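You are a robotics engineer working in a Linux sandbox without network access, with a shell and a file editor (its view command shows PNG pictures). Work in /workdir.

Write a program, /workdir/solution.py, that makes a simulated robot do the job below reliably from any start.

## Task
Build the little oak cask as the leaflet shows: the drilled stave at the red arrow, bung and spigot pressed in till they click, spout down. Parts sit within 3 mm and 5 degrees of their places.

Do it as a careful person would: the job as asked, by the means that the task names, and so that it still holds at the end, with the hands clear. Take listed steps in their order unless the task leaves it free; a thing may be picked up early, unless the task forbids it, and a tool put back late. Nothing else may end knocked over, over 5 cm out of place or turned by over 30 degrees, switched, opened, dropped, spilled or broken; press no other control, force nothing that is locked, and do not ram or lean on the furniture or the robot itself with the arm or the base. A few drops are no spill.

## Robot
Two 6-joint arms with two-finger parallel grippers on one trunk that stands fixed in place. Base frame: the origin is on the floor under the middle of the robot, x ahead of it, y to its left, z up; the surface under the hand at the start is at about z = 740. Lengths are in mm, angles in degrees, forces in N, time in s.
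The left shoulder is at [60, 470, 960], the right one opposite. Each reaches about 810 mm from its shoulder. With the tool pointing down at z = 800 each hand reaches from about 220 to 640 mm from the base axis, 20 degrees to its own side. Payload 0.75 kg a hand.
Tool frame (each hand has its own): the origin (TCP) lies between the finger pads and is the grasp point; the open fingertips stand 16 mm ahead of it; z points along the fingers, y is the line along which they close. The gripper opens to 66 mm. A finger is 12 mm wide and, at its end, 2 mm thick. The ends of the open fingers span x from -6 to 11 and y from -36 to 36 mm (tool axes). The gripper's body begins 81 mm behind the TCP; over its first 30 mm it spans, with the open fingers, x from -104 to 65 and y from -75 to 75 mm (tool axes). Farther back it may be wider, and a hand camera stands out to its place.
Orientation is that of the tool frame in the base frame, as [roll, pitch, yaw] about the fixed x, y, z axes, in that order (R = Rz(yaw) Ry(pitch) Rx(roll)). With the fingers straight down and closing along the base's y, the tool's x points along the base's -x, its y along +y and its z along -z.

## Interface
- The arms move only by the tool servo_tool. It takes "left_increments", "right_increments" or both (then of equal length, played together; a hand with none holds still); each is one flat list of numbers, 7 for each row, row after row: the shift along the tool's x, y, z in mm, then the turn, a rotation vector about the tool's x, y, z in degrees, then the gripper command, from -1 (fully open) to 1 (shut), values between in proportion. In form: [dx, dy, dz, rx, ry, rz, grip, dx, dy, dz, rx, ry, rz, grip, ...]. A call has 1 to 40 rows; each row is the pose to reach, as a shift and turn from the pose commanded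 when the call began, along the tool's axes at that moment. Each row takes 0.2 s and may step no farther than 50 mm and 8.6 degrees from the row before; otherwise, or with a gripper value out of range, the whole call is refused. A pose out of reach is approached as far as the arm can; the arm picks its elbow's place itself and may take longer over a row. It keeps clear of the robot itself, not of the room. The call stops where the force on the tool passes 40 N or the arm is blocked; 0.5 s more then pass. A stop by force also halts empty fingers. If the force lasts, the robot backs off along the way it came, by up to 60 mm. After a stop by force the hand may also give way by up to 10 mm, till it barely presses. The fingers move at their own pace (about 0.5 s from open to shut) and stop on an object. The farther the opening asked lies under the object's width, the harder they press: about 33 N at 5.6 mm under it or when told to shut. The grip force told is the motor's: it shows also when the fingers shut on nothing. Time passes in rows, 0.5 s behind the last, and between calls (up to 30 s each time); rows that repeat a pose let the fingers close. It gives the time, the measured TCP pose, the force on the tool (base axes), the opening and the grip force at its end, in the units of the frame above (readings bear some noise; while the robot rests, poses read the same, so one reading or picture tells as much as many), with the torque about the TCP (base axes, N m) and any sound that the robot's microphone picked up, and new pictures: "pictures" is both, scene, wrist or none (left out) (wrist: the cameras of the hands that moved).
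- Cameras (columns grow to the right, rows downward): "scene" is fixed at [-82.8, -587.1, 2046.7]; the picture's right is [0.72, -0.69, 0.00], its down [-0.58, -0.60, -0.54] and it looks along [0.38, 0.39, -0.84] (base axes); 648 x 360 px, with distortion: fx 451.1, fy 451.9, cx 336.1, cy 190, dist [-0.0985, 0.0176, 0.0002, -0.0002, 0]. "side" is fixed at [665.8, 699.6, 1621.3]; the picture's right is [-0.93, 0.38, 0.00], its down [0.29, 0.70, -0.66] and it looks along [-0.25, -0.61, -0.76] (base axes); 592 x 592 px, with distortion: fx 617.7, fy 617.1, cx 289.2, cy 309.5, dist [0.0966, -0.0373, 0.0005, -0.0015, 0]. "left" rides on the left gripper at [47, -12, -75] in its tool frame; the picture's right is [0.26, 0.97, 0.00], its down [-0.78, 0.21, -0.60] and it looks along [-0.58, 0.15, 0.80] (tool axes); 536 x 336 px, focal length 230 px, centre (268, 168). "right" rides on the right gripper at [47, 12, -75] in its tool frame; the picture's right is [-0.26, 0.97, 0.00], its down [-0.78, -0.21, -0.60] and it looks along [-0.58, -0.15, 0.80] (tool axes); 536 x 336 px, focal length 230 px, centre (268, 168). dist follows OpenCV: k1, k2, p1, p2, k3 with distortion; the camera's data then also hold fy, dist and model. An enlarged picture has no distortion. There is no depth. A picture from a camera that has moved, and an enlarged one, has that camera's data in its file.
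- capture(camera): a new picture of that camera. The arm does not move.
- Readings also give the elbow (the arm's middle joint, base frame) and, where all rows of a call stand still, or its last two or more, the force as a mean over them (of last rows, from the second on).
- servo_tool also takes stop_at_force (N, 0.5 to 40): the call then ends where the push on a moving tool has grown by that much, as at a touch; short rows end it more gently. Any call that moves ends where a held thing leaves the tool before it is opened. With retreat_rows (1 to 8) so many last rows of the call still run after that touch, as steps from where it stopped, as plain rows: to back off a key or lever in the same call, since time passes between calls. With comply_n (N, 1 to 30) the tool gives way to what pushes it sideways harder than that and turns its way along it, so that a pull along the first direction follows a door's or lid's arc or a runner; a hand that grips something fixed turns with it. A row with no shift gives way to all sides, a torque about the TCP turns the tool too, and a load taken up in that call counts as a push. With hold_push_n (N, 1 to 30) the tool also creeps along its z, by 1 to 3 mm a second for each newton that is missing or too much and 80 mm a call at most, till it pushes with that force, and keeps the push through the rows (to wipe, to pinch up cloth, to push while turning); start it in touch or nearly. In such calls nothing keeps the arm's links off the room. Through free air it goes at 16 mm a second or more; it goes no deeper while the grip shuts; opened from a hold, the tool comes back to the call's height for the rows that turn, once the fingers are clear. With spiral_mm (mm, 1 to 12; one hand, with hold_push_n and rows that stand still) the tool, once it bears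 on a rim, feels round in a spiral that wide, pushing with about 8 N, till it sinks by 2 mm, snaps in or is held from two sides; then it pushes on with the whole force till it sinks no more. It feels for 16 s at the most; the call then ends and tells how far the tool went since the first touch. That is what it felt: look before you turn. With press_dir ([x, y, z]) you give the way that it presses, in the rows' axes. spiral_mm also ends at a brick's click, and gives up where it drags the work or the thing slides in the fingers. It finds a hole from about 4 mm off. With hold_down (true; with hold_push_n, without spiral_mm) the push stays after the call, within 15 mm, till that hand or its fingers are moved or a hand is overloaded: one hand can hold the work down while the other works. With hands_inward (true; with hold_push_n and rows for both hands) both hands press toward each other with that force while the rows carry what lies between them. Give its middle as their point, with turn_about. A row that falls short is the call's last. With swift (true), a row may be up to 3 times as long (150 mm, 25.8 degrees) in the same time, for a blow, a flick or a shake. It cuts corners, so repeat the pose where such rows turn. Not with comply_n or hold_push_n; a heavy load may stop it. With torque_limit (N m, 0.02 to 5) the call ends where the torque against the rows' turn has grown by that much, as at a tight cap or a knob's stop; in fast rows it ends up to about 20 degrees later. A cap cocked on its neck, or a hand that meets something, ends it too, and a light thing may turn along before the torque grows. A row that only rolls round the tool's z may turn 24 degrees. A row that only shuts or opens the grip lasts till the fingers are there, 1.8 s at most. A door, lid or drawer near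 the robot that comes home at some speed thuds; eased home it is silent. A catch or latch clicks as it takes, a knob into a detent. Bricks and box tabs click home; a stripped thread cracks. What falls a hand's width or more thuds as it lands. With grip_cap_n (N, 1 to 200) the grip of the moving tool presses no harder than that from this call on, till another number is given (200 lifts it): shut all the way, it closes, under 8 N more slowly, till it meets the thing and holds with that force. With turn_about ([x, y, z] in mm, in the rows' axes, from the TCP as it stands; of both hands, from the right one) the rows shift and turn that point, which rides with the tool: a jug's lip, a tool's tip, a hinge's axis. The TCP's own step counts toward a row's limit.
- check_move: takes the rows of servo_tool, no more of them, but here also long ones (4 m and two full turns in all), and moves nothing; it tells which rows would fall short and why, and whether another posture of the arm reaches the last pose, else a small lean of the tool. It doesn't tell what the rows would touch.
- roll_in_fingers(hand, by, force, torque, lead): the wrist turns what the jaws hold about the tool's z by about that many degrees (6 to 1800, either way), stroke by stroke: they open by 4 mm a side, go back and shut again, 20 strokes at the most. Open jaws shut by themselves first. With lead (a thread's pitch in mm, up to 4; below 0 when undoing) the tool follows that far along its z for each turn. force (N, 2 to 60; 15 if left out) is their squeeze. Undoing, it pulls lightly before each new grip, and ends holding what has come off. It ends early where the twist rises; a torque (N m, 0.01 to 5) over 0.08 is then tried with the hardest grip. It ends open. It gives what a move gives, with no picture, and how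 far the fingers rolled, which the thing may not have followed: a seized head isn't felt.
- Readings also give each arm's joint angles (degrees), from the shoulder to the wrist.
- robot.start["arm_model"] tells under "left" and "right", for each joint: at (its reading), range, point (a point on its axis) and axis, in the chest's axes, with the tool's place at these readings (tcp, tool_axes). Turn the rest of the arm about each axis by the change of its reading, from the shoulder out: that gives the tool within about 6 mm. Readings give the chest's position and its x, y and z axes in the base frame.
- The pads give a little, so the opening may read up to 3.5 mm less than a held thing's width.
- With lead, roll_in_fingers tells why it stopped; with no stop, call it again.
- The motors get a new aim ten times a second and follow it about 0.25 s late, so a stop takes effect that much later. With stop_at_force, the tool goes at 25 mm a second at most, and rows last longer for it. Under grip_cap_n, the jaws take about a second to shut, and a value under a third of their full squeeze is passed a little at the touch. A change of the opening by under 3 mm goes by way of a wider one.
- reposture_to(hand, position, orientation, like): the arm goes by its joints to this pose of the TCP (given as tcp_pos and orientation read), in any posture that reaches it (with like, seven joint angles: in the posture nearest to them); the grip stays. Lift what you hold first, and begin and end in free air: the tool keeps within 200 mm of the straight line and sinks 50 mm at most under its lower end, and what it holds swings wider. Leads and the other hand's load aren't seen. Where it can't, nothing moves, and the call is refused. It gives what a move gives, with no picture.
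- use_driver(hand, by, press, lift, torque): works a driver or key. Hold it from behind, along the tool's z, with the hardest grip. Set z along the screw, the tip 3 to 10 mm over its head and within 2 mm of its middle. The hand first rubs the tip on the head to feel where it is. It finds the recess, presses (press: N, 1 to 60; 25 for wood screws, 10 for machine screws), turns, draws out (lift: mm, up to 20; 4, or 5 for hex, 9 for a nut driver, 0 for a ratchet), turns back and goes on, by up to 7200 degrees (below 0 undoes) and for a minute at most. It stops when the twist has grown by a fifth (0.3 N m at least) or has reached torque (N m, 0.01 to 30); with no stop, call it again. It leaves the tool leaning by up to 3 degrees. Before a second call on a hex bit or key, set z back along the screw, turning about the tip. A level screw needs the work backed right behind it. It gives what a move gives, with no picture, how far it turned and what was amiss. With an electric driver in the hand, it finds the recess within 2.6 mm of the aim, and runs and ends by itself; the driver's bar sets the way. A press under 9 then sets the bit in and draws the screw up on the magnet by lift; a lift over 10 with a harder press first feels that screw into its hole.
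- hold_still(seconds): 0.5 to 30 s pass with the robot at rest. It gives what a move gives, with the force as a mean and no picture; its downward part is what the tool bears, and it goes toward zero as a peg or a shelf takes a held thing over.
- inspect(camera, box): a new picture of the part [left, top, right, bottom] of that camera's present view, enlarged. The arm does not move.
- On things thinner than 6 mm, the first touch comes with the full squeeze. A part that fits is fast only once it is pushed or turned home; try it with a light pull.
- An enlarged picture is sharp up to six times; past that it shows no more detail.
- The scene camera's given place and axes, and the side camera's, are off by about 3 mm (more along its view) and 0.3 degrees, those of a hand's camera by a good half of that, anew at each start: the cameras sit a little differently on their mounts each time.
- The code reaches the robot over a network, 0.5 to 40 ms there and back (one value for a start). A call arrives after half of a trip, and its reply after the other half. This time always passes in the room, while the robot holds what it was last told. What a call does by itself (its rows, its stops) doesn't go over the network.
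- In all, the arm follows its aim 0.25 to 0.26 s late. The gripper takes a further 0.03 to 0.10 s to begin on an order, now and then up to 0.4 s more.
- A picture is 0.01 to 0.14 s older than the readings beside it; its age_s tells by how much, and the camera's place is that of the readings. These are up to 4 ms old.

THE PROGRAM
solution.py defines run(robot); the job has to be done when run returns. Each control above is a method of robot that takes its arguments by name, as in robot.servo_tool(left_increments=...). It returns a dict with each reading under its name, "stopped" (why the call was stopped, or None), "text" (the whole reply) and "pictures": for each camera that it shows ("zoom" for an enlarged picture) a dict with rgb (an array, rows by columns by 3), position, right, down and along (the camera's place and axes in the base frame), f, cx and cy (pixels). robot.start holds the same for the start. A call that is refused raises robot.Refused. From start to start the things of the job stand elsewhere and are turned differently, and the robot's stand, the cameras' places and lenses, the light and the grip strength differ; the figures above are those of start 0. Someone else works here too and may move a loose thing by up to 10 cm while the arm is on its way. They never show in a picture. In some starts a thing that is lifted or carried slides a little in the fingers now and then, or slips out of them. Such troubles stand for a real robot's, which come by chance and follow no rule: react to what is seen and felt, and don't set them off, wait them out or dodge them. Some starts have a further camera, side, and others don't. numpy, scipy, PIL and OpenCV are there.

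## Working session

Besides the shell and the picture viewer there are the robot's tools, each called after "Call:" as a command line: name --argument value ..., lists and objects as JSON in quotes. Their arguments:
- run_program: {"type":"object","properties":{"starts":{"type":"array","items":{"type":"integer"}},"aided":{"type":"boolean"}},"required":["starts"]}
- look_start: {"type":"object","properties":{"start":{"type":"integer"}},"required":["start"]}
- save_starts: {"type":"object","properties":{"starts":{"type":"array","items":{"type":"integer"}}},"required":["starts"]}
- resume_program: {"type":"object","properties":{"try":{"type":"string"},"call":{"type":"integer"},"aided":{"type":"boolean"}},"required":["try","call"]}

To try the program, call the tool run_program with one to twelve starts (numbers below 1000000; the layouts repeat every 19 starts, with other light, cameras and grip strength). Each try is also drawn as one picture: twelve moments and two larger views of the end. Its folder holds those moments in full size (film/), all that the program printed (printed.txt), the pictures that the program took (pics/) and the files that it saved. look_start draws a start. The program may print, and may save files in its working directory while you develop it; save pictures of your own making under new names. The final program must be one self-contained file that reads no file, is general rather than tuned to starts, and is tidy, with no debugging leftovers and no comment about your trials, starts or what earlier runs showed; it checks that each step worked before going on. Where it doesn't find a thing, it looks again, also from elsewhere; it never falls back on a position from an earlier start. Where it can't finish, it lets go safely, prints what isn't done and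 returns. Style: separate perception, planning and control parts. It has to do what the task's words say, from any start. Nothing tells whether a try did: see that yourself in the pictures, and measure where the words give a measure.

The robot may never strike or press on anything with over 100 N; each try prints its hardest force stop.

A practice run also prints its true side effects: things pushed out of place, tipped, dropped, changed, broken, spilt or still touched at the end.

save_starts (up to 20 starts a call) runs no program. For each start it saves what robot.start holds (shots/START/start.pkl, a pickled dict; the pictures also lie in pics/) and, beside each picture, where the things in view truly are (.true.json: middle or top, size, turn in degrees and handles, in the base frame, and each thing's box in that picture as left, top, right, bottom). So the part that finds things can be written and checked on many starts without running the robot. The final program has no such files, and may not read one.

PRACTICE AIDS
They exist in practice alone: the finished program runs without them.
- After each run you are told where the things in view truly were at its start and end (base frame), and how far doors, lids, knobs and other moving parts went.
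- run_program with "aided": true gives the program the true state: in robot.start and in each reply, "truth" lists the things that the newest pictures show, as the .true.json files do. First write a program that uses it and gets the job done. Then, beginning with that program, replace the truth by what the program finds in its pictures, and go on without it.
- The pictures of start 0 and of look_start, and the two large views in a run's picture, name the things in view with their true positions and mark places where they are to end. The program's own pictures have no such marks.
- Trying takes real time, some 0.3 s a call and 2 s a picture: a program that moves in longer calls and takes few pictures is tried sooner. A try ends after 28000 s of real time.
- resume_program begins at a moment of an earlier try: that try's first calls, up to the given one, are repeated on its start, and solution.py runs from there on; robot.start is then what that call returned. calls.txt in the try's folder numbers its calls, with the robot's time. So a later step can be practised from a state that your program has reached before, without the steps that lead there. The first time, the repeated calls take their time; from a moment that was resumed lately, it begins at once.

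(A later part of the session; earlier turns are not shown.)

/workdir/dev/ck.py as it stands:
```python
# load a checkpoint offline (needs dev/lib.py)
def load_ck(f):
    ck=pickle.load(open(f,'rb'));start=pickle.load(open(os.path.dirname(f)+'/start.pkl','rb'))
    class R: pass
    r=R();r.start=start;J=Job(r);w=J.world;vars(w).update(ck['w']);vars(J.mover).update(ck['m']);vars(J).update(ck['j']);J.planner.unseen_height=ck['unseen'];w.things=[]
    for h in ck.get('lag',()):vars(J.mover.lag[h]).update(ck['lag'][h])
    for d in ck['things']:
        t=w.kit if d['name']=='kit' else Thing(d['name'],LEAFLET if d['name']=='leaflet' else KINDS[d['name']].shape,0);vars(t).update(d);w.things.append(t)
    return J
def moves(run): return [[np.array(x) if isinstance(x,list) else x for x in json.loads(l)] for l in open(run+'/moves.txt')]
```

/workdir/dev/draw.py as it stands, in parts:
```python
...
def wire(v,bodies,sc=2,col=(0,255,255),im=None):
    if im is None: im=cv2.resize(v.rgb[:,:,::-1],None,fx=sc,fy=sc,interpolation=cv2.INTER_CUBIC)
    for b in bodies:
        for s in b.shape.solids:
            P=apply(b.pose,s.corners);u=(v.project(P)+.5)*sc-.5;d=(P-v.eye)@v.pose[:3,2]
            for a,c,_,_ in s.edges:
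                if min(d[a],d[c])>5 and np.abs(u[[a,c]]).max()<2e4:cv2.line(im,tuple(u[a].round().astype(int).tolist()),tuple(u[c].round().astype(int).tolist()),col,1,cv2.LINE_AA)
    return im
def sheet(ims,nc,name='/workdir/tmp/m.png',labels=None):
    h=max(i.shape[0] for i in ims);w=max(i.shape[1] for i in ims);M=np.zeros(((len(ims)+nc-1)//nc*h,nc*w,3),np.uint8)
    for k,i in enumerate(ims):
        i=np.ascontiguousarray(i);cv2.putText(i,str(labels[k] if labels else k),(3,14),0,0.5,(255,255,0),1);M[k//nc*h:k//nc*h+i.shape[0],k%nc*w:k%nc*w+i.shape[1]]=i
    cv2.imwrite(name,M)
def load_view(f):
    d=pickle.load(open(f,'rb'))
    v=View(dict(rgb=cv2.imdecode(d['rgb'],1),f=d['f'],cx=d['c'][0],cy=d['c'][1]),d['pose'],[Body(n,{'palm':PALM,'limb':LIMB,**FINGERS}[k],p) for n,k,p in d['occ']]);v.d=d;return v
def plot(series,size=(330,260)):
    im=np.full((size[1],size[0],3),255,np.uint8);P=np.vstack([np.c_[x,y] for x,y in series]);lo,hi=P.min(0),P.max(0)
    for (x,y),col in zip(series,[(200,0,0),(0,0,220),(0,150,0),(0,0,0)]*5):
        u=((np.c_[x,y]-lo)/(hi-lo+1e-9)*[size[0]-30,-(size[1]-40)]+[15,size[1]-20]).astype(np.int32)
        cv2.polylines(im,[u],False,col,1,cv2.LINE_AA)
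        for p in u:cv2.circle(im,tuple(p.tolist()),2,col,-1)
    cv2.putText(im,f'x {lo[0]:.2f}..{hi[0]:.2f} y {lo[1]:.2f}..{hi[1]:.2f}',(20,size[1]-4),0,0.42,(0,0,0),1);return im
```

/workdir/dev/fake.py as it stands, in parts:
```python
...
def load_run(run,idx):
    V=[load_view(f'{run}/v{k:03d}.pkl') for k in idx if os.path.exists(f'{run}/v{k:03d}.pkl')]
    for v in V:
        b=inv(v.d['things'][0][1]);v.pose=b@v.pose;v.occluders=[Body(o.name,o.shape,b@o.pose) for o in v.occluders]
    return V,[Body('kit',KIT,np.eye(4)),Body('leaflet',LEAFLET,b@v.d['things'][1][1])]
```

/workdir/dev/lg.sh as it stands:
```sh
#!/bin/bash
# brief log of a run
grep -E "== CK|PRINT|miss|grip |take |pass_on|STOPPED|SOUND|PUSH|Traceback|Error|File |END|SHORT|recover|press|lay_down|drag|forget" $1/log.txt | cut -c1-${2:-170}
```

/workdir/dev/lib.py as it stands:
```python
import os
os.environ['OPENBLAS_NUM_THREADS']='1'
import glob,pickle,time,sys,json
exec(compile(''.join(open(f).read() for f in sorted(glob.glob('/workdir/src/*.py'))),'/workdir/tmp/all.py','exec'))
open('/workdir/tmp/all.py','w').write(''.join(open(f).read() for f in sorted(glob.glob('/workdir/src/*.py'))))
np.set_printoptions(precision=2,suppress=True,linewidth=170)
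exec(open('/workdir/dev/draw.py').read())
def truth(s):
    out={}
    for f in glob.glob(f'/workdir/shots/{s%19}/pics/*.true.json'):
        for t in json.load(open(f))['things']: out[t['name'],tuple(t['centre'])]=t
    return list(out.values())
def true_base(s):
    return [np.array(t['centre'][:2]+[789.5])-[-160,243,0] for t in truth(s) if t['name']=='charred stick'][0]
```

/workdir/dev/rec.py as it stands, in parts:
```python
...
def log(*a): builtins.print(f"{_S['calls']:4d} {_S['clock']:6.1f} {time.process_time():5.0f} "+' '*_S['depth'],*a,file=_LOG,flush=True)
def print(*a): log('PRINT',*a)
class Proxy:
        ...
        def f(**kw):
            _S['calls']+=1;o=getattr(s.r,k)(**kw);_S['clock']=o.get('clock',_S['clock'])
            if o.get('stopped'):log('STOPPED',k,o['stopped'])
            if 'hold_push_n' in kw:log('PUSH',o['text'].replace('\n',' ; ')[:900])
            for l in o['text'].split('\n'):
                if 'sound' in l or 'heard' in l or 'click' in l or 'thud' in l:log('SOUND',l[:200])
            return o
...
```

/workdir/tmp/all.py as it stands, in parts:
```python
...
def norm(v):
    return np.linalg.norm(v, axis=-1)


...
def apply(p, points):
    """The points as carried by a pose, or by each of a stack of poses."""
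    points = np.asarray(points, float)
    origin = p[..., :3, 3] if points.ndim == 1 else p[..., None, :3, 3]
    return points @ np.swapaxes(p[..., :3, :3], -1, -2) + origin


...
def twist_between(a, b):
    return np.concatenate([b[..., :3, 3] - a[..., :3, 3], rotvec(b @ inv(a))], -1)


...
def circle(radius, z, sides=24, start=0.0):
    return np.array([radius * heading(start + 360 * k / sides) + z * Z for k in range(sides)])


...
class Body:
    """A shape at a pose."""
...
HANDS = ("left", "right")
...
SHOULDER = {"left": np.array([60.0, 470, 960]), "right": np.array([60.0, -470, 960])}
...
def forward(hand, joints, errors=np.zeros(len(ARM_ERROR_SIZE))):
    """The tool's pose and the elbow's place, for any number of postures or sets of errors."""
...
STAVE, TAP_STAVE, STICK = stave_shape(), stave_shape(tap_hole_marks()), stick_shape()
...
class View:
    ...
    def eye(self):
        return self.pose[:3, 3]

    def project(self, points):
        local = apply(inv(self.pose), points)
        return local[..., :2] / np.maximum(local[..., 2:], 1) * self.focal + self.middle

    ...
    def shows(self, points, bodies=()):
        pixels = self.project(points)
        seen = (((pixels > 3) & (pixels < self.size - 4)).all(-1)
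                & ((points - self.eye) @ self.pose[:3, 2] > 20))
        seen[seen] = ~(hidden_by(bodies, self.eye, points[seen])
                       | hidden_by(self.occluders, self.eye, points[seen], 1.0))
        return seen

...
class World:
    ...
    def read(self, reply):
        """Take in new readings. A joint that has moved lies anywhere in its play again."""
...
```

```bash
cd /workdir && dev/lg.sh runs/017_start2 150 | cut -c1-150 | head -120; ls runs/017_start2/v*.pkl | wc -l
```

```text
  57  179.8    69  == CK stick S(-180) seated 0
  60  186.0    72  take stick@[-162.  244.   25.] G(left,w17,o35,c0.0,f19,p[-1. -2. 42.],y[ 0.87 -0.5   0.  ],z[ 0.35  0.61 -0.71])
  66  199.0    73   grip left 0.0 -> 16.3 F [0.0, -2.0, 3.3]
  68  201.1    73  == CK stick S(-180) seated 0
  81  235.1    79   miss [23.72  3.52  1.85] tip [-3.14 -1.6  23.72] rot [  -2.49   -0.27 -149.07] sd [0.3  0.26 0.35]
  84  240.0    79   miss [13.51  1.6   0.61] tip [ 0.73 -1.42 13.51] rot [   0.32   -0.77 -150.89] sd [1.26 0.66 1.24]
  88  245.8    80   miss [10.63  0.53  0.41] tip [-0.45 -0.28 10.63] rot [   0.33   -0.44 -150.36] sd [1.38 0.72 1.51]
  91  249.2    81   miss [0.68 1.1  0.31] tip [ 0.44 -1.01  0.68] rot [  -0.04   -0.42 -150.19] sd [1.34 0.68 1.5 ]
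  92  251.0    81   grip left 29.8 -> 30.0 F [-4.6, 0.8, -0.1]
  96  253.1    82   miss [0.73 0.77 0.07] tip [ 0.71 -0.27  0.73] rot [  -0.07    0.06 -146.39] sd [0.25 0.34 0.83]
  96  253.1    82  == CK tap stave S(180) seated 1
 105  276.6    95  take tap stave@[-71. 191.  49.] G(left,w9,o28,c0.0,f280,p[ -2.   0. 135.],y[1. 0. 0.],z[ 0.    0.5  -0.87])
 111  289.8    97   grip left 0.0 -> 10.7 F [-2.3, 1.0, 3.4]
 116  295.9    99  == CK tap stave S(180) seated 1
 130  329.6   106   miss [16.43  3.78  0.61] tip [ 2.35  2.97 16.43] rot [-0.08  0.19 -0.57] sd [0.16 0.22 0.25]
 135  335.2   108   miss [7.05 0.64 0.3 ] tip [-0.25  0.59  7.05] rot [-0.11  0.2  -0.2 ] sd [0.16 0.22 0.25]
 138  338.8   108   miss [1.   1.19 0.34] tip [-0.56  1.05  1.  ] rot [ 0.32 -0.07  0.1 ] sd [0.46 0.64 0.4 ]
 139  340.5   108   grip left 21.7 -> 21.8 F [4.0, -2.1, 0.7]
 142  342.9   109   miss [0.59 0.78 0.46] tip [-0.72  0.29  0.59] rot [ 0.19 -0.15 -0.39] sd [0.19 0.28 0.28]
 142  342.9   109  == CK stave S(0) seated 2
 145  348.9   115  take stave@[-71. 299.  47.] G(left,w15,o33,c0.1,f69,p[ 0.  0. 58.],y[1. 0. 0.],z[ 0.   -0.71 -0.71])
 151  362.1   117   grip left 0.0 -> 13.1 F [2.9, -3.2, 2.8]
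 153  364.2   118  == CK stave S(0) seated 2
 166  389.2   123   miss [16.39  1.61  0.46] tip [-1.6   0.2  16.39] rot [0.35 0.29 0.07] sd [0.14 0.21 0.22]
 172  394.9   126   miss [6.85 0.75 0.2 ] tip [-0.74 -0.09  6.85] rot [0.06 0.   0.19] sd [0.13 0.22 0.22]
 178  399.5   127   miss [1.82 0.62 0.29] tip [-0.12 -0.6   1.82] rot [-0.11  0.08  0.25] sd [0.12 0.2  0.2 ]
 179  402.4   127   grip left 26.6 -> 26.7 F [6.7, -3.7, -1.1]
 184  404.5   129   miss [0.68 0.45 0.2 ] tip [-0.28 -0.35  0.68] rot [-0.11  0.13  0.1 ] sd [0.15 0.24 0.27]
 184  404.5   129  == CK stave S(36) seated 3
 187  412.8   134  take stave@[ 97. 369. -22.] G(left,w36,o54,c0.2,f47,p[ 8.  0. 29.],y[-0. -1. -0.],z[-0.97  0.    0.26])
 193  425.0   135   grip left 0.0 -> 34.6 F [-4.6, 0.1, 1.1]
 195  427.1   136  == CK stave S(36) seated 3
 195  427.1   139  pass_on stave@[ 95. 370.   7.] G(right,w12,o66,c0.0,f147,p[-1.  0. 86.],y[-1. -0. -0.],z[ 0.    0.97 -0.26]) .
 204  455.0   142   grip right 0.0 -> 10.3 F [-2.2, -2.8, 1.3]
 205  456.3   142   grip left 50.6 -> 50.7 F [-0.1, -2.0, 0.5]
 208  458.7   143  == CK stave S(36) seated 3
 208  458.7   145  pass_on stave@[-170.  -63.  108.] G(left,w9,o66,c0.0,f272,p[ -2.   0. 135.],y[-1. -0.  0.],z[ 0.   -0.71 -0.71]) .
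 215  481.1   146   grip left 0.0 -> 8.1 F [-3.8, 7.0, 2.2]
 216  482.4   146   grip right 25.9 -> 26.3 F [-3.1, -1.5, 0.8]
 219  484.8   148  == CK stave S(36) seated 3
 219  484.8   149  pass_on stave@[ -34. -174.  112.] G(right,w15,o66,c0.0,f11,p[ 0.  0. 30.],y[-1. -0. -0.],z[ 0.    0.87 -0.5 ]) .
 227  511.3   151   grip right 0.0 -> 13.4 F [-2.5, -1.9, 2.2]
 228  512.6   151   grip left 23.7 -> 23.7 F [0.1, 1.3, 0.8]
 231  514.9   153  == CK stave S(36) seated 3
 231  514.9   154  pass_on stave@[-122. -178.   90.] G(left,w12,o66,c0.0,f202,p[ -1.   0. 110.],y[1. 0. 0.],z[ 0.   -0.71 -0.71]) .
 240  537.9   155   grip left 0.0 -> 10.6 F [-4.3, 6.6, 1.9]
 241  539.2   155   grip right 28.8 -> 29.1 F [-2.1, -0.9, 1.4]
 244  541.5   156  == CK stave S(36) seated 3
 253  563.9   159   miss [20.33  5.51  0.53] tip [ 5.23 -1.72 20.33] rot [-0.4  -0.32 -0.16] sd [2.02 2.   1.53]
 255  567.8   159   miss [6.22 1.45 0.33] tip [-0.71 -1.27  6.22] rot [-0.14  0.05 -0.3 ] sd [2.34 2.47 1.68]
 257  570.0   159   miss [1.48 2.37 0.6 ] tip [-0.69 -2.27  1.48] rot [-0.36  0.01 -0.48] sd [2.35 2.47 1.71]
 258  571.4   159   grip left 24.0 -> 23.6 F [-5.2, 2.4, -0.7]
 259  573.7   159   miss [-0.  0.  0.] tip [ 0. -0. -0.] rot [ 0. -0.  0.] sd [3.23 3.23 3.  ]
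 259  573.7   159  == CK stave S(-36) seated 4
 262  578.9   162  take stave@[-166.  349.  -31.] G(left,w36,o54,c0.2,f45,p[ 8.  0. 30.],y[ 0. -1. -0.],z[-1.  0. -0.])
 268  590.3   163   grip left 0.0 -> 34.5 F [-0.9, -0.3, 2.8]
 270  592.4   163  == CK stave S(-36) seated 4
 270  592.4   164  pass_on stave@[-163.  349.    2.] G(right,w12,o66,c0.0,f146,p[-1.  0. 86.],y[1. 0. 0.],z[ 0.    0.97 -0.26]) .
 277  614.8   165   grip right 0.0 -> 10.7 F [-3.4, -3.3, 1.0]
 278  616.5   165   grip left 50.5 -> 50.5 F [1.0, -0.9, -0.1]
 281  618.8   166  == CK stave S(-36) seated 4
 292  646.4   169   miss [19.    6.84  0.53] tip [ 6.69  1.41 19.  ] rot [ 0.04 -0.52  0.07] sd [0.43 0.45 0.91]
 295  650.8   170   miss [12.84  3.79  0.84] tip [ 3.    2.32 12.84] rot [ 0.7  -0.25 -0.38] sd [0.49 0.61 1.2 ]
 299  656.3   170   miss [14.61  5.07  0.82] tip [ 3.93  3.2  14.61] rot [ 0.59 -0.51 -0.24] sd [0.52 0.67 1.33]
 303  662.2   171   miss [15.1   5.67  0.89] tip [ 4.59  3.32 15.1 ] rot [ 0.73 -0.25 -0.45] sd [0.54 0.7  1.39]
 307  668.6   171   miss [12.86  2.64  0.73] tip [ 2.41  1.08 12.86] rot [ 0.56  0.03 -0.47] sd [0.55 0.71 1.42]
 311  674.6   172   miss [11.88  2.66  0.5 ] tip [ 0.57  2.6  11.88] rot [ 0.22  0.29 -0.35] sd [0.55 0.73 1.44]
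 315  680.8   173   miss [14.18  3.44  0.55] tip [ 1.37  3.16 14.18] rot [ 0.45 -0.02 -0.31] sd [0.56 0.74 1.47]
 319  686.7   173   miss [11.97  1.24  0.25] tip [ 0.33  1.19 11.97] rot [0.24 0.06 0.06] sd [0.56 0.74 1.48]
 323  692.5   174   miss [15.57  0.79  0.54] tip [ 0.72  0.32 15.57] rot [ 0.51  0.02 -0.18] sd [0.57 0.75 1.49]
 325  696.0   174  PRINT the stave doesn't go in
 325  696.0   174  recover .
 325  696.0   174  == CK stave S(-36) seated 4
 336  714.1   180   miss [25.08  6.24  0.45] tip [ 6.09  1.36 25.08] rot [ 0.45 -0.09  0.01] sd [0.25 0.22 0.29]
 339  719.2   181   miss [14.79  5.01  1.56] tip [ 3.88  3.17 14.79] rot [ 1.15 -1.06 -0.12] sd [0.88 0.34 0.5 ]
 344  725.3   182   miss [14.77  2.03  0.44] tip [ 1.87  0.78 14.77] rot [ 0.3   0.09 -0.31] sd [0.25 0.23 0.3 ]
 349  731.7   183   miss [14.8   3.8   0.48] tip [ 3.21  2.04 14.8 ] rot [ 0.44 -0.   -0.2 ] sd [0.26 0.23 0.3 ]
 354  738.0   184   miss [14.69  2.17  0.86] tip [ 1.77  1.26 14.69] rot [ 0.71  0.18 -0.46] sd [0.25 0.23 0.3 ]
 359  744.3   185   miss [14.87  2.98  0.41] tip [ 2.92  0.6  14.87] rot [ 0.34 -0.1  -0.19] sd [0.25 0.22 0.3 ]
 364  750.9   186   miss [15.02  3.7   0.69] tip [ 2.76  2.47 15.02] rot [ 0.51 -0.42 -0.18] sd [0.25 0.22 0.29]
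 369  757.2   187   miss [14.87  2.2   0.72] tip [ 1.81  1.24 14.87] rot [ 0.65 -0.13 -0.29] sd [0.25 0.23 0.29]
 374  763.6   189   miss [15.12  3.34  0.59] tip [ 2.67  2.01 15.12] rot [ 0.51 -0.07 -0.29] sd [0.25 0.22 0.29]
 376  767.9   189  PRINT the stave doesn't go in
 376  767.9   189  recover .
 376  767.9   189  == CK stave S(-36) seated 4
 387  786.6   195   miss [25.13  6.92  0.53] tip [ 6.81  1.25 25.13] rot [ 0.52 -0.1   0.05] sd [0.21 0.24 0.33]
 391  791.8   196   miss [14.19  3.42  0.44] tip [ 2.37  2.47 14.19] rot [ 0.19 -0.14  0.37] sd [0.21 0.28 0.39]
 396  798.5   197   miss [14.59  3.54  0.62] tip [ 3.17  1.58 14.59] rot [ 0.49 -0.31  0.21] sd [0.21 0.27 0.37]
 401  805.0   198   miss [14.54  4.61  0.45] tip [ 3.74  2.7  14.54] rot [ 0.39 -0.2  -0.1 ] sd [0.21 0.28 0.4 ]
 406  811.9   200   miss [14.31  4.75  0.54] tip [ 3.83  2.81 14.31] rot [ 0.33 -0.25 -0.34] sd [0.22 0.29 0.44]
 411  818.4   201   miss [14.33  3.27  0.67] tip [ 3.1   1.04 14.33] rot [ 0.56 -0.16 -0.32] sd [0.22 0.28 0.41]
 416  824.9   202   miss [12.17  1.6   0.56] tip [ 0.25  1.59 12.17] rot [ 0.37  0.14 -0.4 ] sd [0.22 0.28 0.42]
 421  831.4   203   miss [14.3   3.7   0.45] tip [ 2.93  2.25 14.3 ] rot [ 0.42  0.02 -0.15] sd [0.22 0.28 0.39]
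 426  838.1   205   miss [14.82  4.5   0.7 ] tip [ 3.56  2.76 14.82] rot [ 0.58 -0.27 -0.29] sd [0.21 0.28 0.4 ]
 428  842.0   205  PRINT the stave doesn't go in
 428  842.0   205  recover .
 428  842.0   205  == CK stave S(-36) seated 4
 439  877.0   218   miss [21.84  3.34  0.23] tip [ 3.05  1.34 21.84] rot [0.15 0.11 0.14] sd [0.42 0.43 0.87]
 442  881.7   219   miss [13.06  2.86  0.42] tip [ 2.64  1.09 13.06] rot [ 0.24 -0.34  0.08] sd [0.49 0.6  1.18]
 446  887.4   220   miss [13.24  5.08  0.66] tip [ 4.99  0.95 13.24] rot [ 0.43 -0.21 -0.45] sd [0.53 0.68 1.35]
 450  893.5   220   miss [13.26  2.95  0.41] tip [ 2.8   0.94 13.26] rot [ 0.28 -0.2  -0.23] sd [0.54 0.71 1.41]
 454  899.3   221   miss [12.91  3.59  0.51] tip [ 2.97  2.01 12.91] rot [ 0.44 -0.26  0.02] sd [0.55 0.72 1.45]
 458  905.2   222   miss [12.18  4.14  0.52] tip [ 3.7   1.87 12.18] rot [ 0.36 -0.03 -0.37] sd [0.56 0.74 1.48]
 462  911.3   222   miss [11.77  4.3   0.41] tip [ 4.2   0.89 11.77] rot [ 0.17 -0.21 -0.31] sd [0.56 0.74 1.49]
 466  917.2   223   miss [12.99  3.67  0.57] tip [ 3.66  0.16 12.99] rot [ 0.31 -0.03 -0.48] sd [0.57 0.75 1.51]
 470  923.2   223   miss [11.75  2.94  0.45] tip [ 1.14  2.71 11.75] rot [ 0.39  0.22 -0.07] sd [0.57 0.76 1.52]
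 472  926.7   223  PRINT the stave doesn't go in
 472  926.7   223  recover .
 472  926.7   223  == CK stave S(-36) seated 4
 483  952.2   229   miss [21.19  7.08  0.19] tip [ 7.05 -0.55 21.19] rot [ 0.12 -0.14  0.05] sd [0.46 0.46 0.8 ]
 486  956.9   229   miss [10.89  1.84  0.42] tip [-0.87  1.63 10.89] rot [-0.27  0.33  0.03] sd [0.54 0.64 1.29]
 489  959.9   230   miss [9.11 4.67 0.89] tip [-1.78  4.32  9.11] rot [ 0.66  0.59 -0.08] sd [0.54 0.62 1.26]
 490  961.8   230   grip right 24.1 -> 24.5 F [-1.4, -1.2, 0.0]
 494  963.9   232   miss [2.22 0.41 0.97] tip [-0.41  0.03  2.22] rot [-0.05  0.32 -0.91] sd [0.33 0.36 0.75]
 494  963.9   232  == CK stave S(72) seated 5
 497  972.7   239  take stave@[120.  81. -34.] G(left,w38,o56,c0.9,f-1,p[ 9.  1. 15.],y[ 0.07 -1.    0.05],z[-0.78 -0.03  0.63])
 505  992.3   241   grip left 0.0 -> 36.0 F [1.1, 0.2, 1.1]
 510  999.4   244  == CK stave S(72) seated 5
 510  999.4   247  pass_on stave@[119.  81.  -7.] G(right,w15,o66,c0.0,f74,p[ 0.  0. 58.],y[-1. -0. -0.],z[ 0.    0.97 -0.26]) .
 517 1020.6   250   grip right 0.0 -> 13.1 F [-6.0, -5.8, 0.9]
224
```

```bash
cd /workdir && cat > tmp/a.py <<'E'
exec(open('dev/lib.py').read())
import re
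L=[l for l in open('runs/017_start2/log.txt') if re.search(r'v\d+ (left|right) f([5-9]\d\d|1\d\d\d)',l) and 'stave' in l]
ns=[int(re.search(r'v(\d+)',l).group(1)) for l in L];print(ns)
ims=[load_view(f'runs/017_start2/v{n:03d}.pkl').rgb[:,:,::-1] for n in ns[::max(1,len(ns)//12)][:12]]
sheet(ims,3,labels=ns[::max(1,len(ns)//12)][:12])
E
python tmp/a.py
```

```text
[49, 51, 86, 90, 94, 119, 121, 123, 132, 134, 145, 147, 148, 150, 151, 153, 155, 157, 159, 161, 163, 166, 168, 169, 171, 173, 175, 177, 179, 181, 183, 185, 188, 190, 201, 203, 204, 207, 208, 211, 216]
```

View /workdir/tmp/m.png

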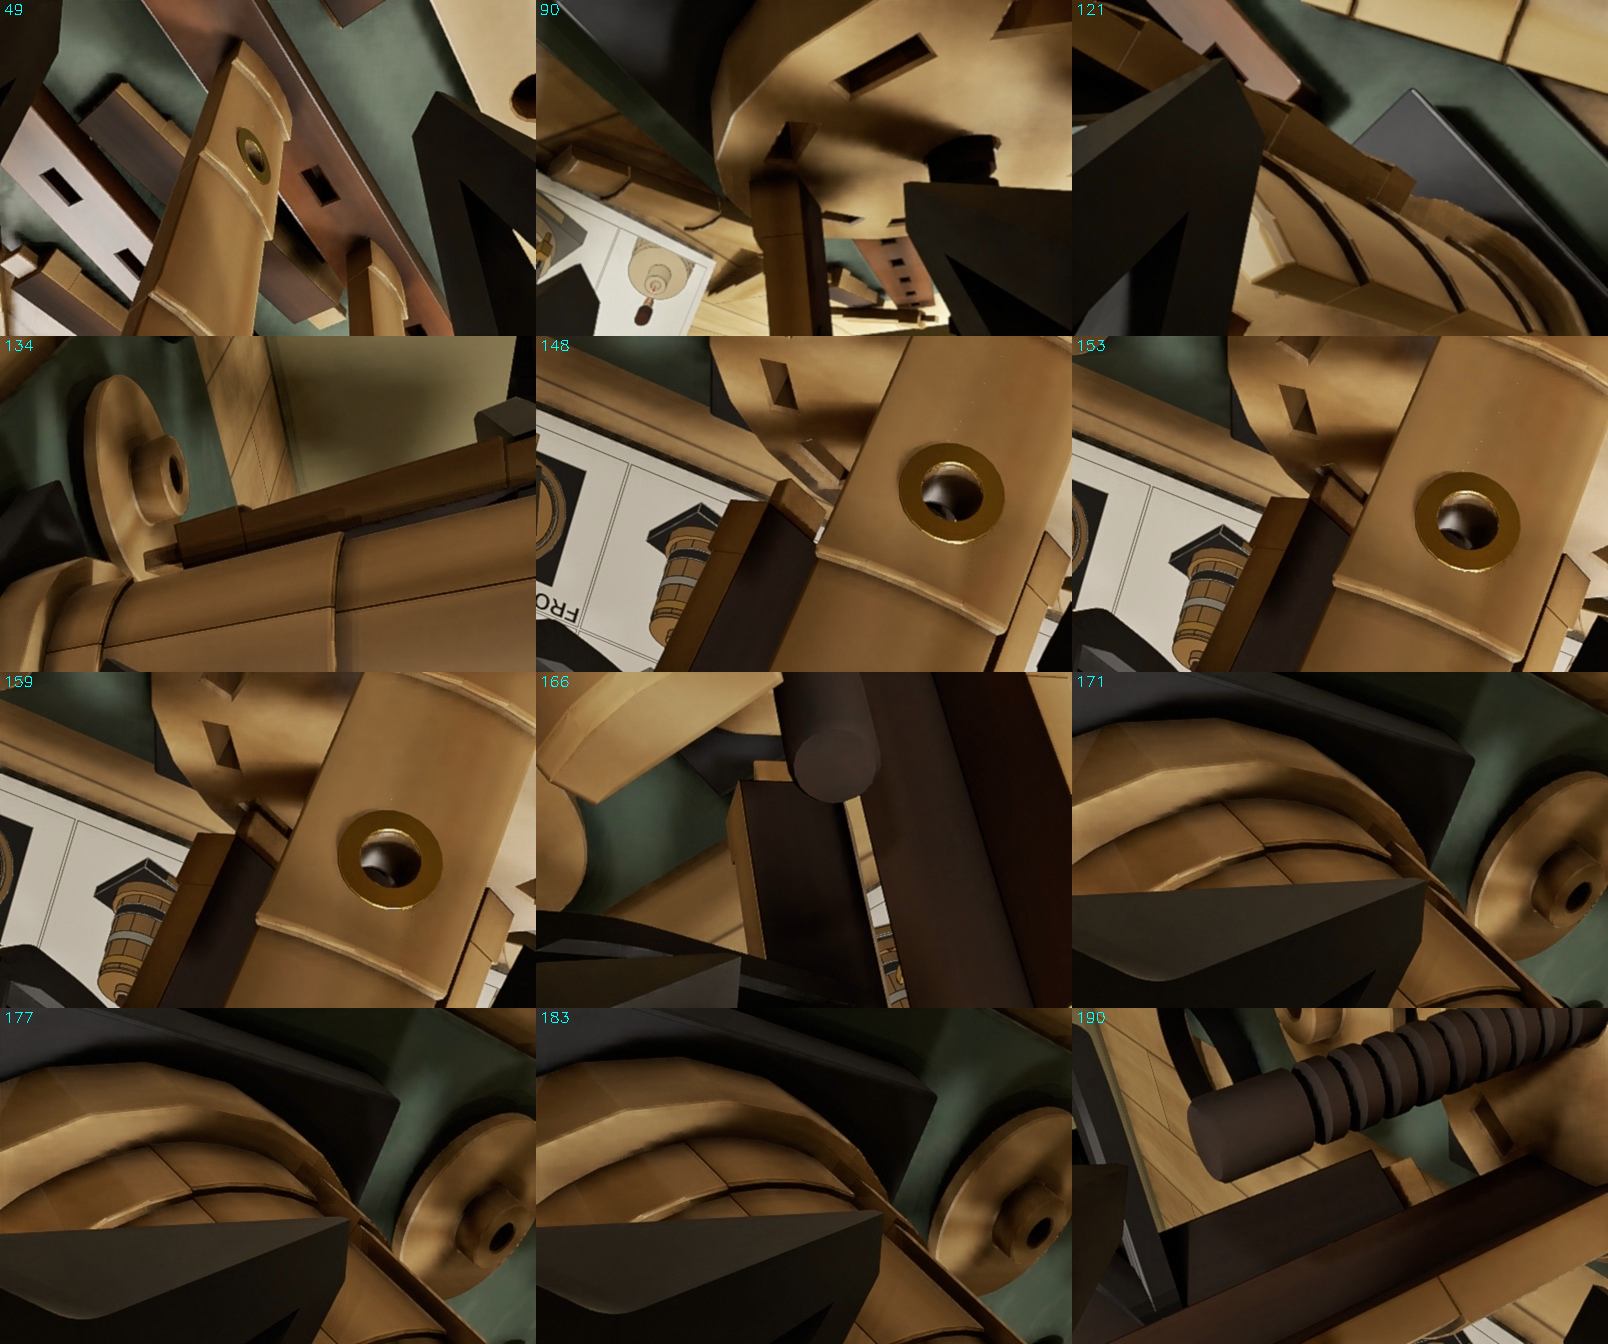

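```bash
cd /workdir && cat > tmp/a.py <<'E'
exec(open('dev/lib.py').read())
def crop(n,x0,y0,w=180,h=120,s=4):
    im=load_view(f'runs/017_start2/v{n:03d}.pkl').rgb[:,:,::-1][y0:y0+h,x0:x0+w]
    return cv2.convertScaleAbs(cv2.resize(im,None,fx=s,fy=s,interpolation=cv2.INTER_CUBIC),alpha=1.5)
sheet([crop(148,250,160),crop(134,60,130),crop(134,240,130),crop(49,160,150)],2)
E
python tmp/a.py
```

```text
(no output)
```

View /workdir/tmp/m.png

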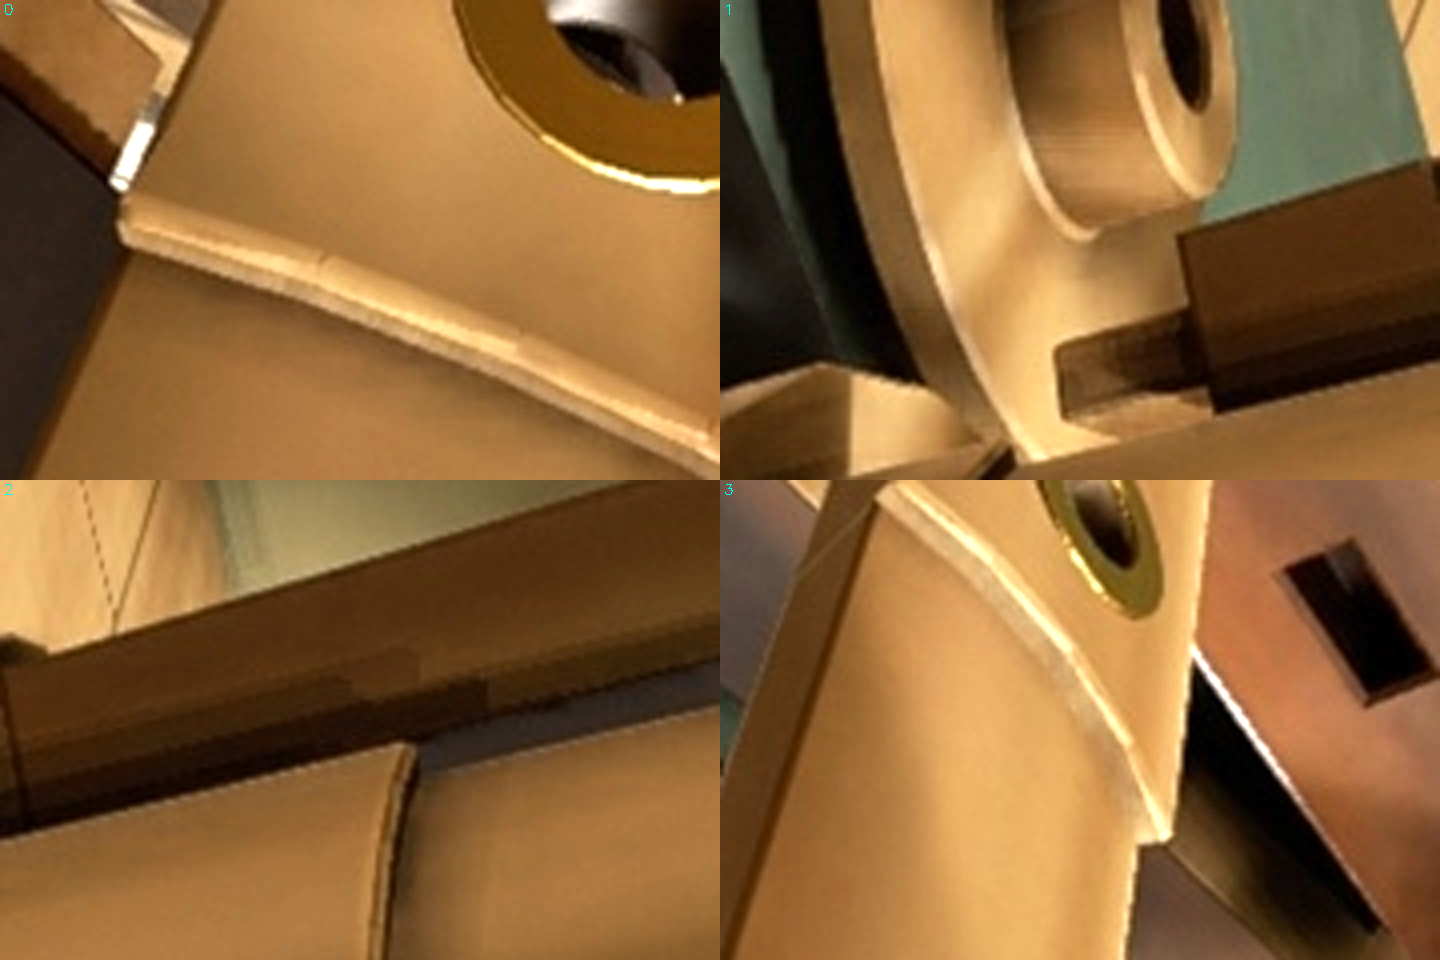

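```bash
cd /workdir && grep -hE "SOUND|STOPPED|SHORT" runs/01[5-8]*/log.txt | cut -c1-330 | sort | uniq | head -30; echo; sed -n '1,3p;190,198p' runs/017_start3/calls.txt | cut -c1-250; cut -d' ' -f1- runs/01[78]*/calls.txt | grep -vE "servo_tool|inspect|capture|reposture" | head; python - <<'E'
import pickle
s=pickle.load(open('/workdir/runs/017_start0/start.pkl','rb'));print(s.keys());print(s['text'][:1500])
E
```

```text
  22   68.1    16   SHORT right [-3.1  -0.37  0.25  0.55 -0.41 -0.12] clock: 68.1 ; left_tcp_pos: [402.7, 71.7, 889.0] ; left_orientation: [-159.1, -31.6, 0.3] ; left_force: [-3.8, 8.4, -4.9] ; left_wrist_torque: [0.06, -0.25, -0.5] ; left_gripper_width: 65.0 ; left_finger_force: 0.0 ; left_joint angles: [62.4, 42.1, 0.0, 66.3, 
  24   71.5    17   SHORT right [-4.9  -0.71 -0.51 -0.33  0.32  0.82] clock: 71.5 ; left_tcp_pos: [415.9, 92.4, 878.2] ; left_orientation: [-157.0, -30.5, 2.0] ; left_force: [-1.9, 16.0, -11.5] ; left_wrist_torque: [0.37, -0.12, -0.4] ; left_gripper_width: 64.4 ; left_finger_force: 0.2 ; left_joint angles: [60.0, 42.9, 0.0, 67.1
  59  150.1    23  STOPPED servo_tool stopped in row 3 (left hand): it sank and bears again, or is held from two sides; the commanded pose is now the measured one
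  59  153.4    23  STOPPED servo_tool stopped in row 3 (left hand): the held thing left the tool; the commanded pose is now the measured one
  87  215.4    25  STOPPED servo_tool stopped in row 17 (left hand): the held thing left the tool; the commanded pose is now the measured one
 161  427.0   147   STOPPED servo_tool stopped in row 5 (right hand): the force on the tool passed its limit at 40 N (the readings are from after the stop); the commanded pose is now the measured one
 169  460.1    35  STOPPED servo_tool stopped in row 3 (left hand): it sank and bears again, or is held from two sides; the commanded pose is now the measured one
 239  648.3    40  STOPPED servo_tool stopped in row 3 (left hand): it sank and bears again, or is held from two sides; the commanded pose is now the measured one

1 0.1 s capture
2 1.1 s reposture_to
3 3.7 s servo_tool
190 492.1 s capture
191 500.7 s servo_tool
192 508.6 s servo_tool
193 508.6 s capture
194 509.2 s inspect
195 517.7 s servo_tool
196 519.0 s servo_tool
197 528.5 s servo_tool
198 529.3 s servo_tool
dict_keys(['stopped', 'text', 'clock', 'left_tcp_pos', 'left_orientation', 'left_force', 'left_wrist_torque', 'left_gripper_width', 'left_finger_force', 'left_joint angles', 'left_elbow', 'right_tcp_pos', 'right_orientation', 'right_force', 'right_wrist_torque', 'right_gripper_width', 'right_finger_force', 'right_joint angles', 'right_elbow', 'chest position', 'chest axes', 'pictures', 'arm_model'])
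clock: 0.0
left_tcp_pos: [355.8, 277.3, 1060.1]
left_orientation: [179.3, -1.0, 179.9]
left_force: [0.8, 0.6, 0.6]
left_wrist_torque: [-0.02, 0.02, -0.02]
left_gripper_width: 66.0
left_finger_force: 0.0
left_joint angles: [33.1, -0.4, 0.0, 90.6, 0.0, 91.1, 33.0]
left_elbow: [107.2, 438.7, 1260.6]
right_tcp_pos: [345.4, -65.1, 1006.7]
right_orientation: [-179.0, -0.9, -179.6]
right_force: [0.3, -0.2, -0.2]
right_wrist_torque: [0.03, -0.03, -0.03]
right_gripper_width: 65.6
right_finger_force: 0.1
right_joint angles: [54.8, 29.7, 0.0, 57.3, 0.2, 94.3, 54.3]
right_elbow: [175.7, -306.4, 1192.3]
chest position: [-0.0, 0.2, 959.9]
chest axes: [[1.0, 0.0, 0.0], [0.0, 1.0, 0.0], [0.0, 0.0, 1.0]]
```

```bash
cd /workdir && cat > tmp/a.py <<'E'
exec(open('dev/lib.py').read());exec(open('dev/ck.py').read())
def jac(h,q):
    t=forward(h,q)[0];return twist_between(t,forward(h,q+1e-3*np.eye(6))[0])/1e-3
for run in sorted(glob.glob('runs/01[78]_start*')):
  for hand in HANDS:
    R=[]
    for c,h,known,aim,q,F,T,w in moves(run):
        if h!=hand or not known or np.abs(aim-q).max()>6 or np.abs(aim-q).max()==0:continue
        Jm=jac(h,q);tau=Jm[:,:3]@F/1000*57.3+Jm[:,3:]@T
        R.append(np.r_[aim-q,tau])
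    R=np.array(R)
    if len(R)<20:continue
    k=[np.polyfit(R[:,j],R[:,6+j],1)[0] for j in range(6)];r=[np.corrcoef(R[:,j],R[:,6+j])[0,1] for j in range(6)]
    print(run[5:],hand,len(R),np.array(k),np.array(r),R[:,:6].mean(0),R[:,:6].std(0))
E
python tmp/a.py
```

```text
017_start0 left 226 [-0.16 -1.52 -1.77 -0.08  0.   -0.07] [-0.06 -0.79 -0.75 -0.11  0.   -0.5 ] [-0.03 -1.21 -0.59 -0.21 -0.03  0.05] [0.27 0.82 0.56 0.38 0.33 0.44]
017_start0 right 87 [ 1.2  -1.05 -1.47 -0.06 -0.09 -0.15] [ 0.36 -0.73 -0.74 -0.12 -0.02 -0.82] [-0.01 -0.89 -0.49  0.02  0.09  0.08] [0.27 0.72 0.57 0.55 0.28 0.57]
017_start1 left 27 [-0.12 -0.19 -1.29 -0.08 -1.48 -0.05] [-0.16 -0.38 -0.53 -0.18 -0.37 -0.45] [-0.11 -0.17 -0.7   0.02 -0.07 -0.  ] [0.67 1.4  0.67 0.48 0.27 0.57]
017_start2 left 135 [-0.55 -0.99 -1.82 -0.03 -0.5  -0.05] [-0.21 -0.63 -0.69 -0.06 -0.14 -0.38] [-0.04 -1.02 -0.5  -0.07 -0.03  0.03] [0.29 0.72 0.49 0.37 0.28 0.37]
017_start2 right 169 [-0.66 -2.07 -1.55 -0.02  0.16 -0.06] [-0.4  -0.93 -0.7  -0.05  0.06 -0.58] [-0.01 -1.37 -0.7   0.01  0.17  0.16] [0.34 0.9  0.47 0.43 0.25 0.52]
017_start3 left 65 [-0.36 -0.84 -0.94 -0.01 -0.08 -0.04] [-0.39 -0.56 -0.69 -0.09 -0.02 -0.48] [-0.38 -0.32 -0.06  1.33 -0.01  0.22] [0.85 0.88 1.06 1.82 0.32 0.78]
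017_start3 right 34 [ 0.39 -1.86 -2.42 -0.24 -0.59 -0.1 ] [ 0.12 -0.83 -0.83 -0.34 -0.13 -0.66] [ 0.03 -0.72 -0.66  0.26  0.01 -0.14] [0.26 0.72 0.5  0.4  0.19 0.42]
018_start0 left 170 [-0.74 -2.24 -1.78 -0.21 -0.52 -0.07] [-0.34 -0.94 -0.77 -0.19 -0.15 -0.47] [-0.03 -1.29 -0.51 -0.3   0.14  0.05] [0.36 0.83 0.49 0.37 0.23 0.39]
018_start1 left 168 [-0.63 -0.58 -1.6   0.16  0.87 -0.1 ] [-0.24 -0.31 -0.58  0.15  0.19 -0.64] [ 0.02 -1.31 -0.56  0.17 -0.11 -0.02] [0.3  0.75 0.68 0.22 0.36 0.31]
018_start9 left 170 [-1.01 -1.24 -1.61  0.7   0.73 -0.09] [-0.22 -0.77 -0.69  0.48  0.14 -0.68] [ 0.   -1.36 -0.58  0.39 -0.05 -0.03] [0.24 0.85 0.57 0.26 0.24 0.39]
```

```bash
cd /workdir && cat > tmp/a.py <<'E'
exec(open('dev/lib.py').read());exec(open('dev/ck.py').read())
def jac(h,q):
    t=forward(h,q)[0];return twist_between(t,forward(h,q+1e-3*np.eye(6))[0])/1e-3
A=[]
for run in sorted(glob.glob('runs/01[678]_start*')):
    prev={}
    if not os.path.exists(run+'/moves.txt'):continue
    for m in moves(run):
        if len(m)!=8:continue
        c,h,known,aim,q,F,T,w=m
        Jm=jac(h,q);tau=Jm[:,:3]@F/1000*57.3+Jm[:,3:]@T;row=np.r_[aim-q,tau]
        if known and h in prev and prev[h][0] and np.abs(q-prev[h][2]).max()<3 and np.abs(aim-q).max()>0:A.append(row-prev[h][1])
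        prev[h]=known and np.abs(aim-q).max()>0,row,q
A=np.array(A);print(len(A))
for j in range(6):
    s=np.abs(A[:,j])>np.percentile(np.abs(A[:,j]),88);s&=np.abs(A[:,j])<6
    print(j,s.sum(),np.percentile(A[s,6+j]/A[s,j],[20,50,80]),np.abs(A[s,j]).mean())
sheet([plot([(A[:,j],A[:,6+j])]) for j in range(6)],3)
ims=[]
for j in range(6):
    im=np.full((300,400,3),255,np.uint8);lim=np.percentile(np.abs(A[:,6+j]),99)
    for x,y in zip(A[:,j],A[:,6+j]):cv2.circle(im,(int(200+x*50),int(150-y/lim*140)),2,(200,0,0),-1)
    cv2.putText(im,f'x +-4 y +-{lim:.2f}',(100,14),0,.5,(0,0,0));ims.append(im)
sheet(ims,3)
E
python tmp/a.py
```

```text
687
0 82 [-2.69 -1.02  0.5 ] 0.7400365853658537
1 82 [-2.5  -1.93 -1.11] 2.083243902439024
2 82 [-2.08 -1.63 -1.09] 1.541475609756097
3 82 [-0.64  0.02  0.61] 0.9012804878048791
4 82 [-1.64  0.93  2.84] 0.7557682926829269
5 82 [-0.1  -0.07 -0.03] 1.145268292682927
```

```bash
cd /workdir && cat tmp/p2.py; ls dev/*.pkl; ls shots
```

```text
exec(open('dev/lib.py').read());exec(open('dev/fake.py').read())
for s in map(int,sys.argv[1:]):
    w=fake_world(s);P=Planner(w);G=GripPlanner(P);st=[t for t in w.things if t.name=='stave'];keep=[t for t in w.things if t.name in('kit','leaflet')];o=[]
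    t0=time.process_time()
    for t in st:
        w.things=keep+[t];f=G.ways_to_take(t,[]);b=min(f,key=lambda g:g.cost,default=None);o.append(round(b.cost,1) if b else None)
        if not b or b.cost>3.5:print('  ',s,len(f),b and (round(b.cost,1),b.pose[:3,1].round(2)),'kit',apply(inv(w.kit.pose),t.centre).round(),'axis',t.pose[:3,2],'out',t.pose[:3,0],'r',norm((t.centre-SHOULDER['left'])[:2]).round())
    print(s,o,round(time.process_time()-t0))
dev/cheat.pkl
dev/gt0.pkl
dev/gt1.pkl
dev/gt13.pkl
dev/gt14.pkl
dev/gt15.pkl
dev/gt16.pkl
dev/gt2.pkl
dev/gt3.pkl
dev/gt4.pkl
dev/gt6.pkl
dev/gt7.pkl
dev/gt9.pkl
0
1
10
11
12
13
14
15
16
17
18
2
3
4
5
6
7
8
9
```

```bash
cd /workdir && (python tmp/p2.py 9 13 1 3 > tmp/o1 &  python tmp/p2.py 14 15 16 4 > tmp/o2; wait); cat tmp/o1 tmp/o2; python - <<'E'
exec(open('/workdir/dev/lib.py').read())
for s in range(19):
    b=true_base(s);T=[t for t in truth(s) if 'stave' in t['name']]
    far=sorted([(round(norm((np.array(t['centre'])-SHOULDER['left'])[:2])),(np.array(t['centre'])-b).round().tolist(),round(t['tilt'])) for t in T])
    print(s,b[:2].round(),len(T),'racked',sum(t['tilt']<10 for t in T),'far',far[-1],'near',far[0])
E
```

```text
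   9 0 None kit [185. 111. -22.] axis [0.74 0.6  0.31] out [-0.23 -0.2   0.95] r 732.0
9 [np.float64(0.3), np.float64(0.2), np.float64(0.4), np.float64(0.6), np.float64(0.0), None, np.float64(0.4), np.float64(0.2), np.float64(0.0)] 13
   13 0 None kit [ 63. 199. -22.] axis [0.   1.   0.01] out [ 0.96 -0.    0.3 ] r 622.0
13 [np.float64(1.4), np.float64(1.5), np.float64(1.0), np.float64(0.0), np.float64(1.0), None, np.float64(0.4), np.float64(0.0), np.float64(1.0)] 15
1 [np.float64(0.3), np.float64(0.2), np.float64(0.5), np.float64(0.0), np.float64(0.5), np.float64(3.0), np.float64(0.2), np.float64(0.2), np.float64(1.1)] 11
3 [np.float64(0.2), np.float64(0.4), np.float64(0.0), np.float64(1.3), np.float64(0.2), np.float64(1.5), np.float64(0.4), np.float64(0.2), np.float64(0.0)] 13
   14 0 None kit [-30. 167. -33.] axis [-0.02  1.   -0.05] out [-0.03 -0.05 -1.  ] r 576.0
14 [np.float64(0.0), np.float64(0.9), np.float64(0.5), np.float64(2.4), None, np.float64(0.2), np.float64(0.2), np.float64(0.2), np.float64(0.0)] 15
   15 22 (np.float64(4.6), array([-0.11, -0.9 ,  0.43])) kit [106. 227. -34.] axis [ 0.19  0.98 -0.05] out [ 0.02 -0.06 -1.  ] r 650.0
15 [np.float64(1.1), np.float64(0.0), np.float64(0.8), np.float64(0.0), np.float64(4.6), np.float64(0.0), np.float64(0.2), np.float64(1.3), np.float64(0.2)] 11
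16 [np.float64(0.8), np.float64(1.3), np.float64(1.0), np.float64(2.4), np.float64(0.0), np.float64(1.3), np.float64(0.2), np.float64(1.2), np.float64(0.2)] 12
4 [np.float64(0.2), np.float64(0.4), np.float64(1.2), np.float64(0.2), np.float64(2.6), np.float64(0.3), np.float64(0.2), np.float64(0.2), np.float64(0.8)] 13
0 [518. -20.] 10 racked 1 far (704, [121.0, 90.0, -36.0], 98) near (353, [-121.0, 384.0, -34.0], 93)
1 [568.  30.] 10 racked 1 far (688, [165.0, 296.0, -28.0], 94) near (416, [-97.0, 506.0, -40.0], 90)
2 [518.  30.] 10 racked 1 far (680, [119.0, 81.0, -32.0], 95) near (306, [-166.0, 349.0, -32.0], 90)
3 [518. -70.] 10 racked 2 far (699, [127.0, 157.0, -0.0], 63) near (353, [-113.0, 463.0, -44.0], 93)
4 [518.  30.] 10 racked 0 far (665, [131.0, 131.0, -10.0], 71) near (271, [-187.0, 440.0, -42.0], 90)
5 [518.  30.] 10 racked 2 far (645, [125.0, 164.0, -38.0], 98) near (325, [-137.0, 489.0, -36.0], 90)
6 [518.  80.] 10 racked 2 far (671, [212.0, 428.0, -44.0], 93) near (414, [-71.0, 244.0, 46.0], 0)
7 [518. -70.] 10 racked 2 far (666, [183.0, 358.0, -28.0], 80) near (394, [-121.0, 336.0, -34.0], 93)
8 [518.  30.] 10 racked 3 far (711, [184.0, 135.0, -10.0], 65) near (412, [-71.0, 298.0, 46.0], 0)
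9 [468. -70.] 10 racked 2 far (731, [184.0, 111.0, -20.0], 72) near (320, [-101.0, 449.0, -44.0], 93)
10 [468. -20.] 10 racked 2 far (625, [185.0, 293.0, -38.0], 88) near (333, [-79.0, 437.0, -38.0], 97)
11 [518.  30.] 10 racked 3 far (677, [185.0, 229.0, -42.0], 94) near (368, [-92.0, 399.0, -34.0], 92)
12 [518.  30.] 10 racked 3 far (686, [179.0, 185.0, -32.0], 90) near (412, [-71.0, 298.0, 46.0], 0)
13 [518. -70.] 10 racked 2 far (708, [161.0, 197.0, -28.0], 94) near (399, [-78.0, 419.0, -36.0], 98)
14 [568. -20.] 10 racked 2 far (671, [105.0, 216.0, -34.0], 92) near (382, [-128.0, 453.0, -34.0], 94)
15 [568.  30.] 10 racked 2 far (650, [106.0, 227.0, -34.0], 93) near (417, [-119.0, 290.0, -34.0], 93)
16 [518.  30.] 10 racked 1 far (707, [185.0, 145.0, 16.0], 38) near (230, [-238.0, 372.0, -40.0], 101)
17 [518. -20.] 10 racked 2 far (634, [165.0, 372.0, -36.0], 94) near (358, [-119.0, 375.0, -24.0], 79)
18 [518. -20.] 10 racked 3 far (695, [162.0, 176.0, 6.0], 57) near (408, [-55.0, 429.0, -44.0], 93)
```

```bash
cd /workdir && cat > tmp/a.py <<'E'
exec(open('dev/lib.py').read())
ims=[]
for s,c in((9,[185,111,-22]),(13,[63,199,-22]),(14,[-30,167,-33]),(15,[106,227,-34])):
    run=glob.glob(f'runs/01[013]_start{s}')[0];V,known=load_run(run,range(9,40))
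    g=min(pickle.load(open(f'dev/gt{s}.pkl','rb')),key=lambda g:norm(apply(g,STAVE.centre)-c));b=Body('',STAVE,g);P=apply(g,STAVE.points)
    V=sorted(V,key=lambda v:-v.shows(P,known).mean()*v.focal/norm(v.eye-c))[:3]
    for v in V:
        im=wire(v,[b],3);u=(v.project(np.array(c,float))*3).astype(int);im=np.pad(im,((260,260),(260,260),(0,0)));ims.append(cv2.convertScaleAbs(im[u[1]+60:u[1]+460,u[0]:u[0]+520],alpha=1.3))
sheet(ims,3)
E
python tmp/a.py
```

```text
Traceback (most recent call last):
  File "/workdir/tmp/a.py", line 4, in <module>
    run=glob.glob(f'runs/01[013]_start{s}')[0];V,known=load_run(run,range(9,40))
                                                       ^^^^^^^^
NameError: name 'load_run' is not defined
```

```bash
cd /workdir && sed -i "1s|.*|exec(open('dev/lib.py').read());exec(open('dev/fake.py').read())|" tmp/a.py && python tmp/a.py
```

```text
(no output)
```

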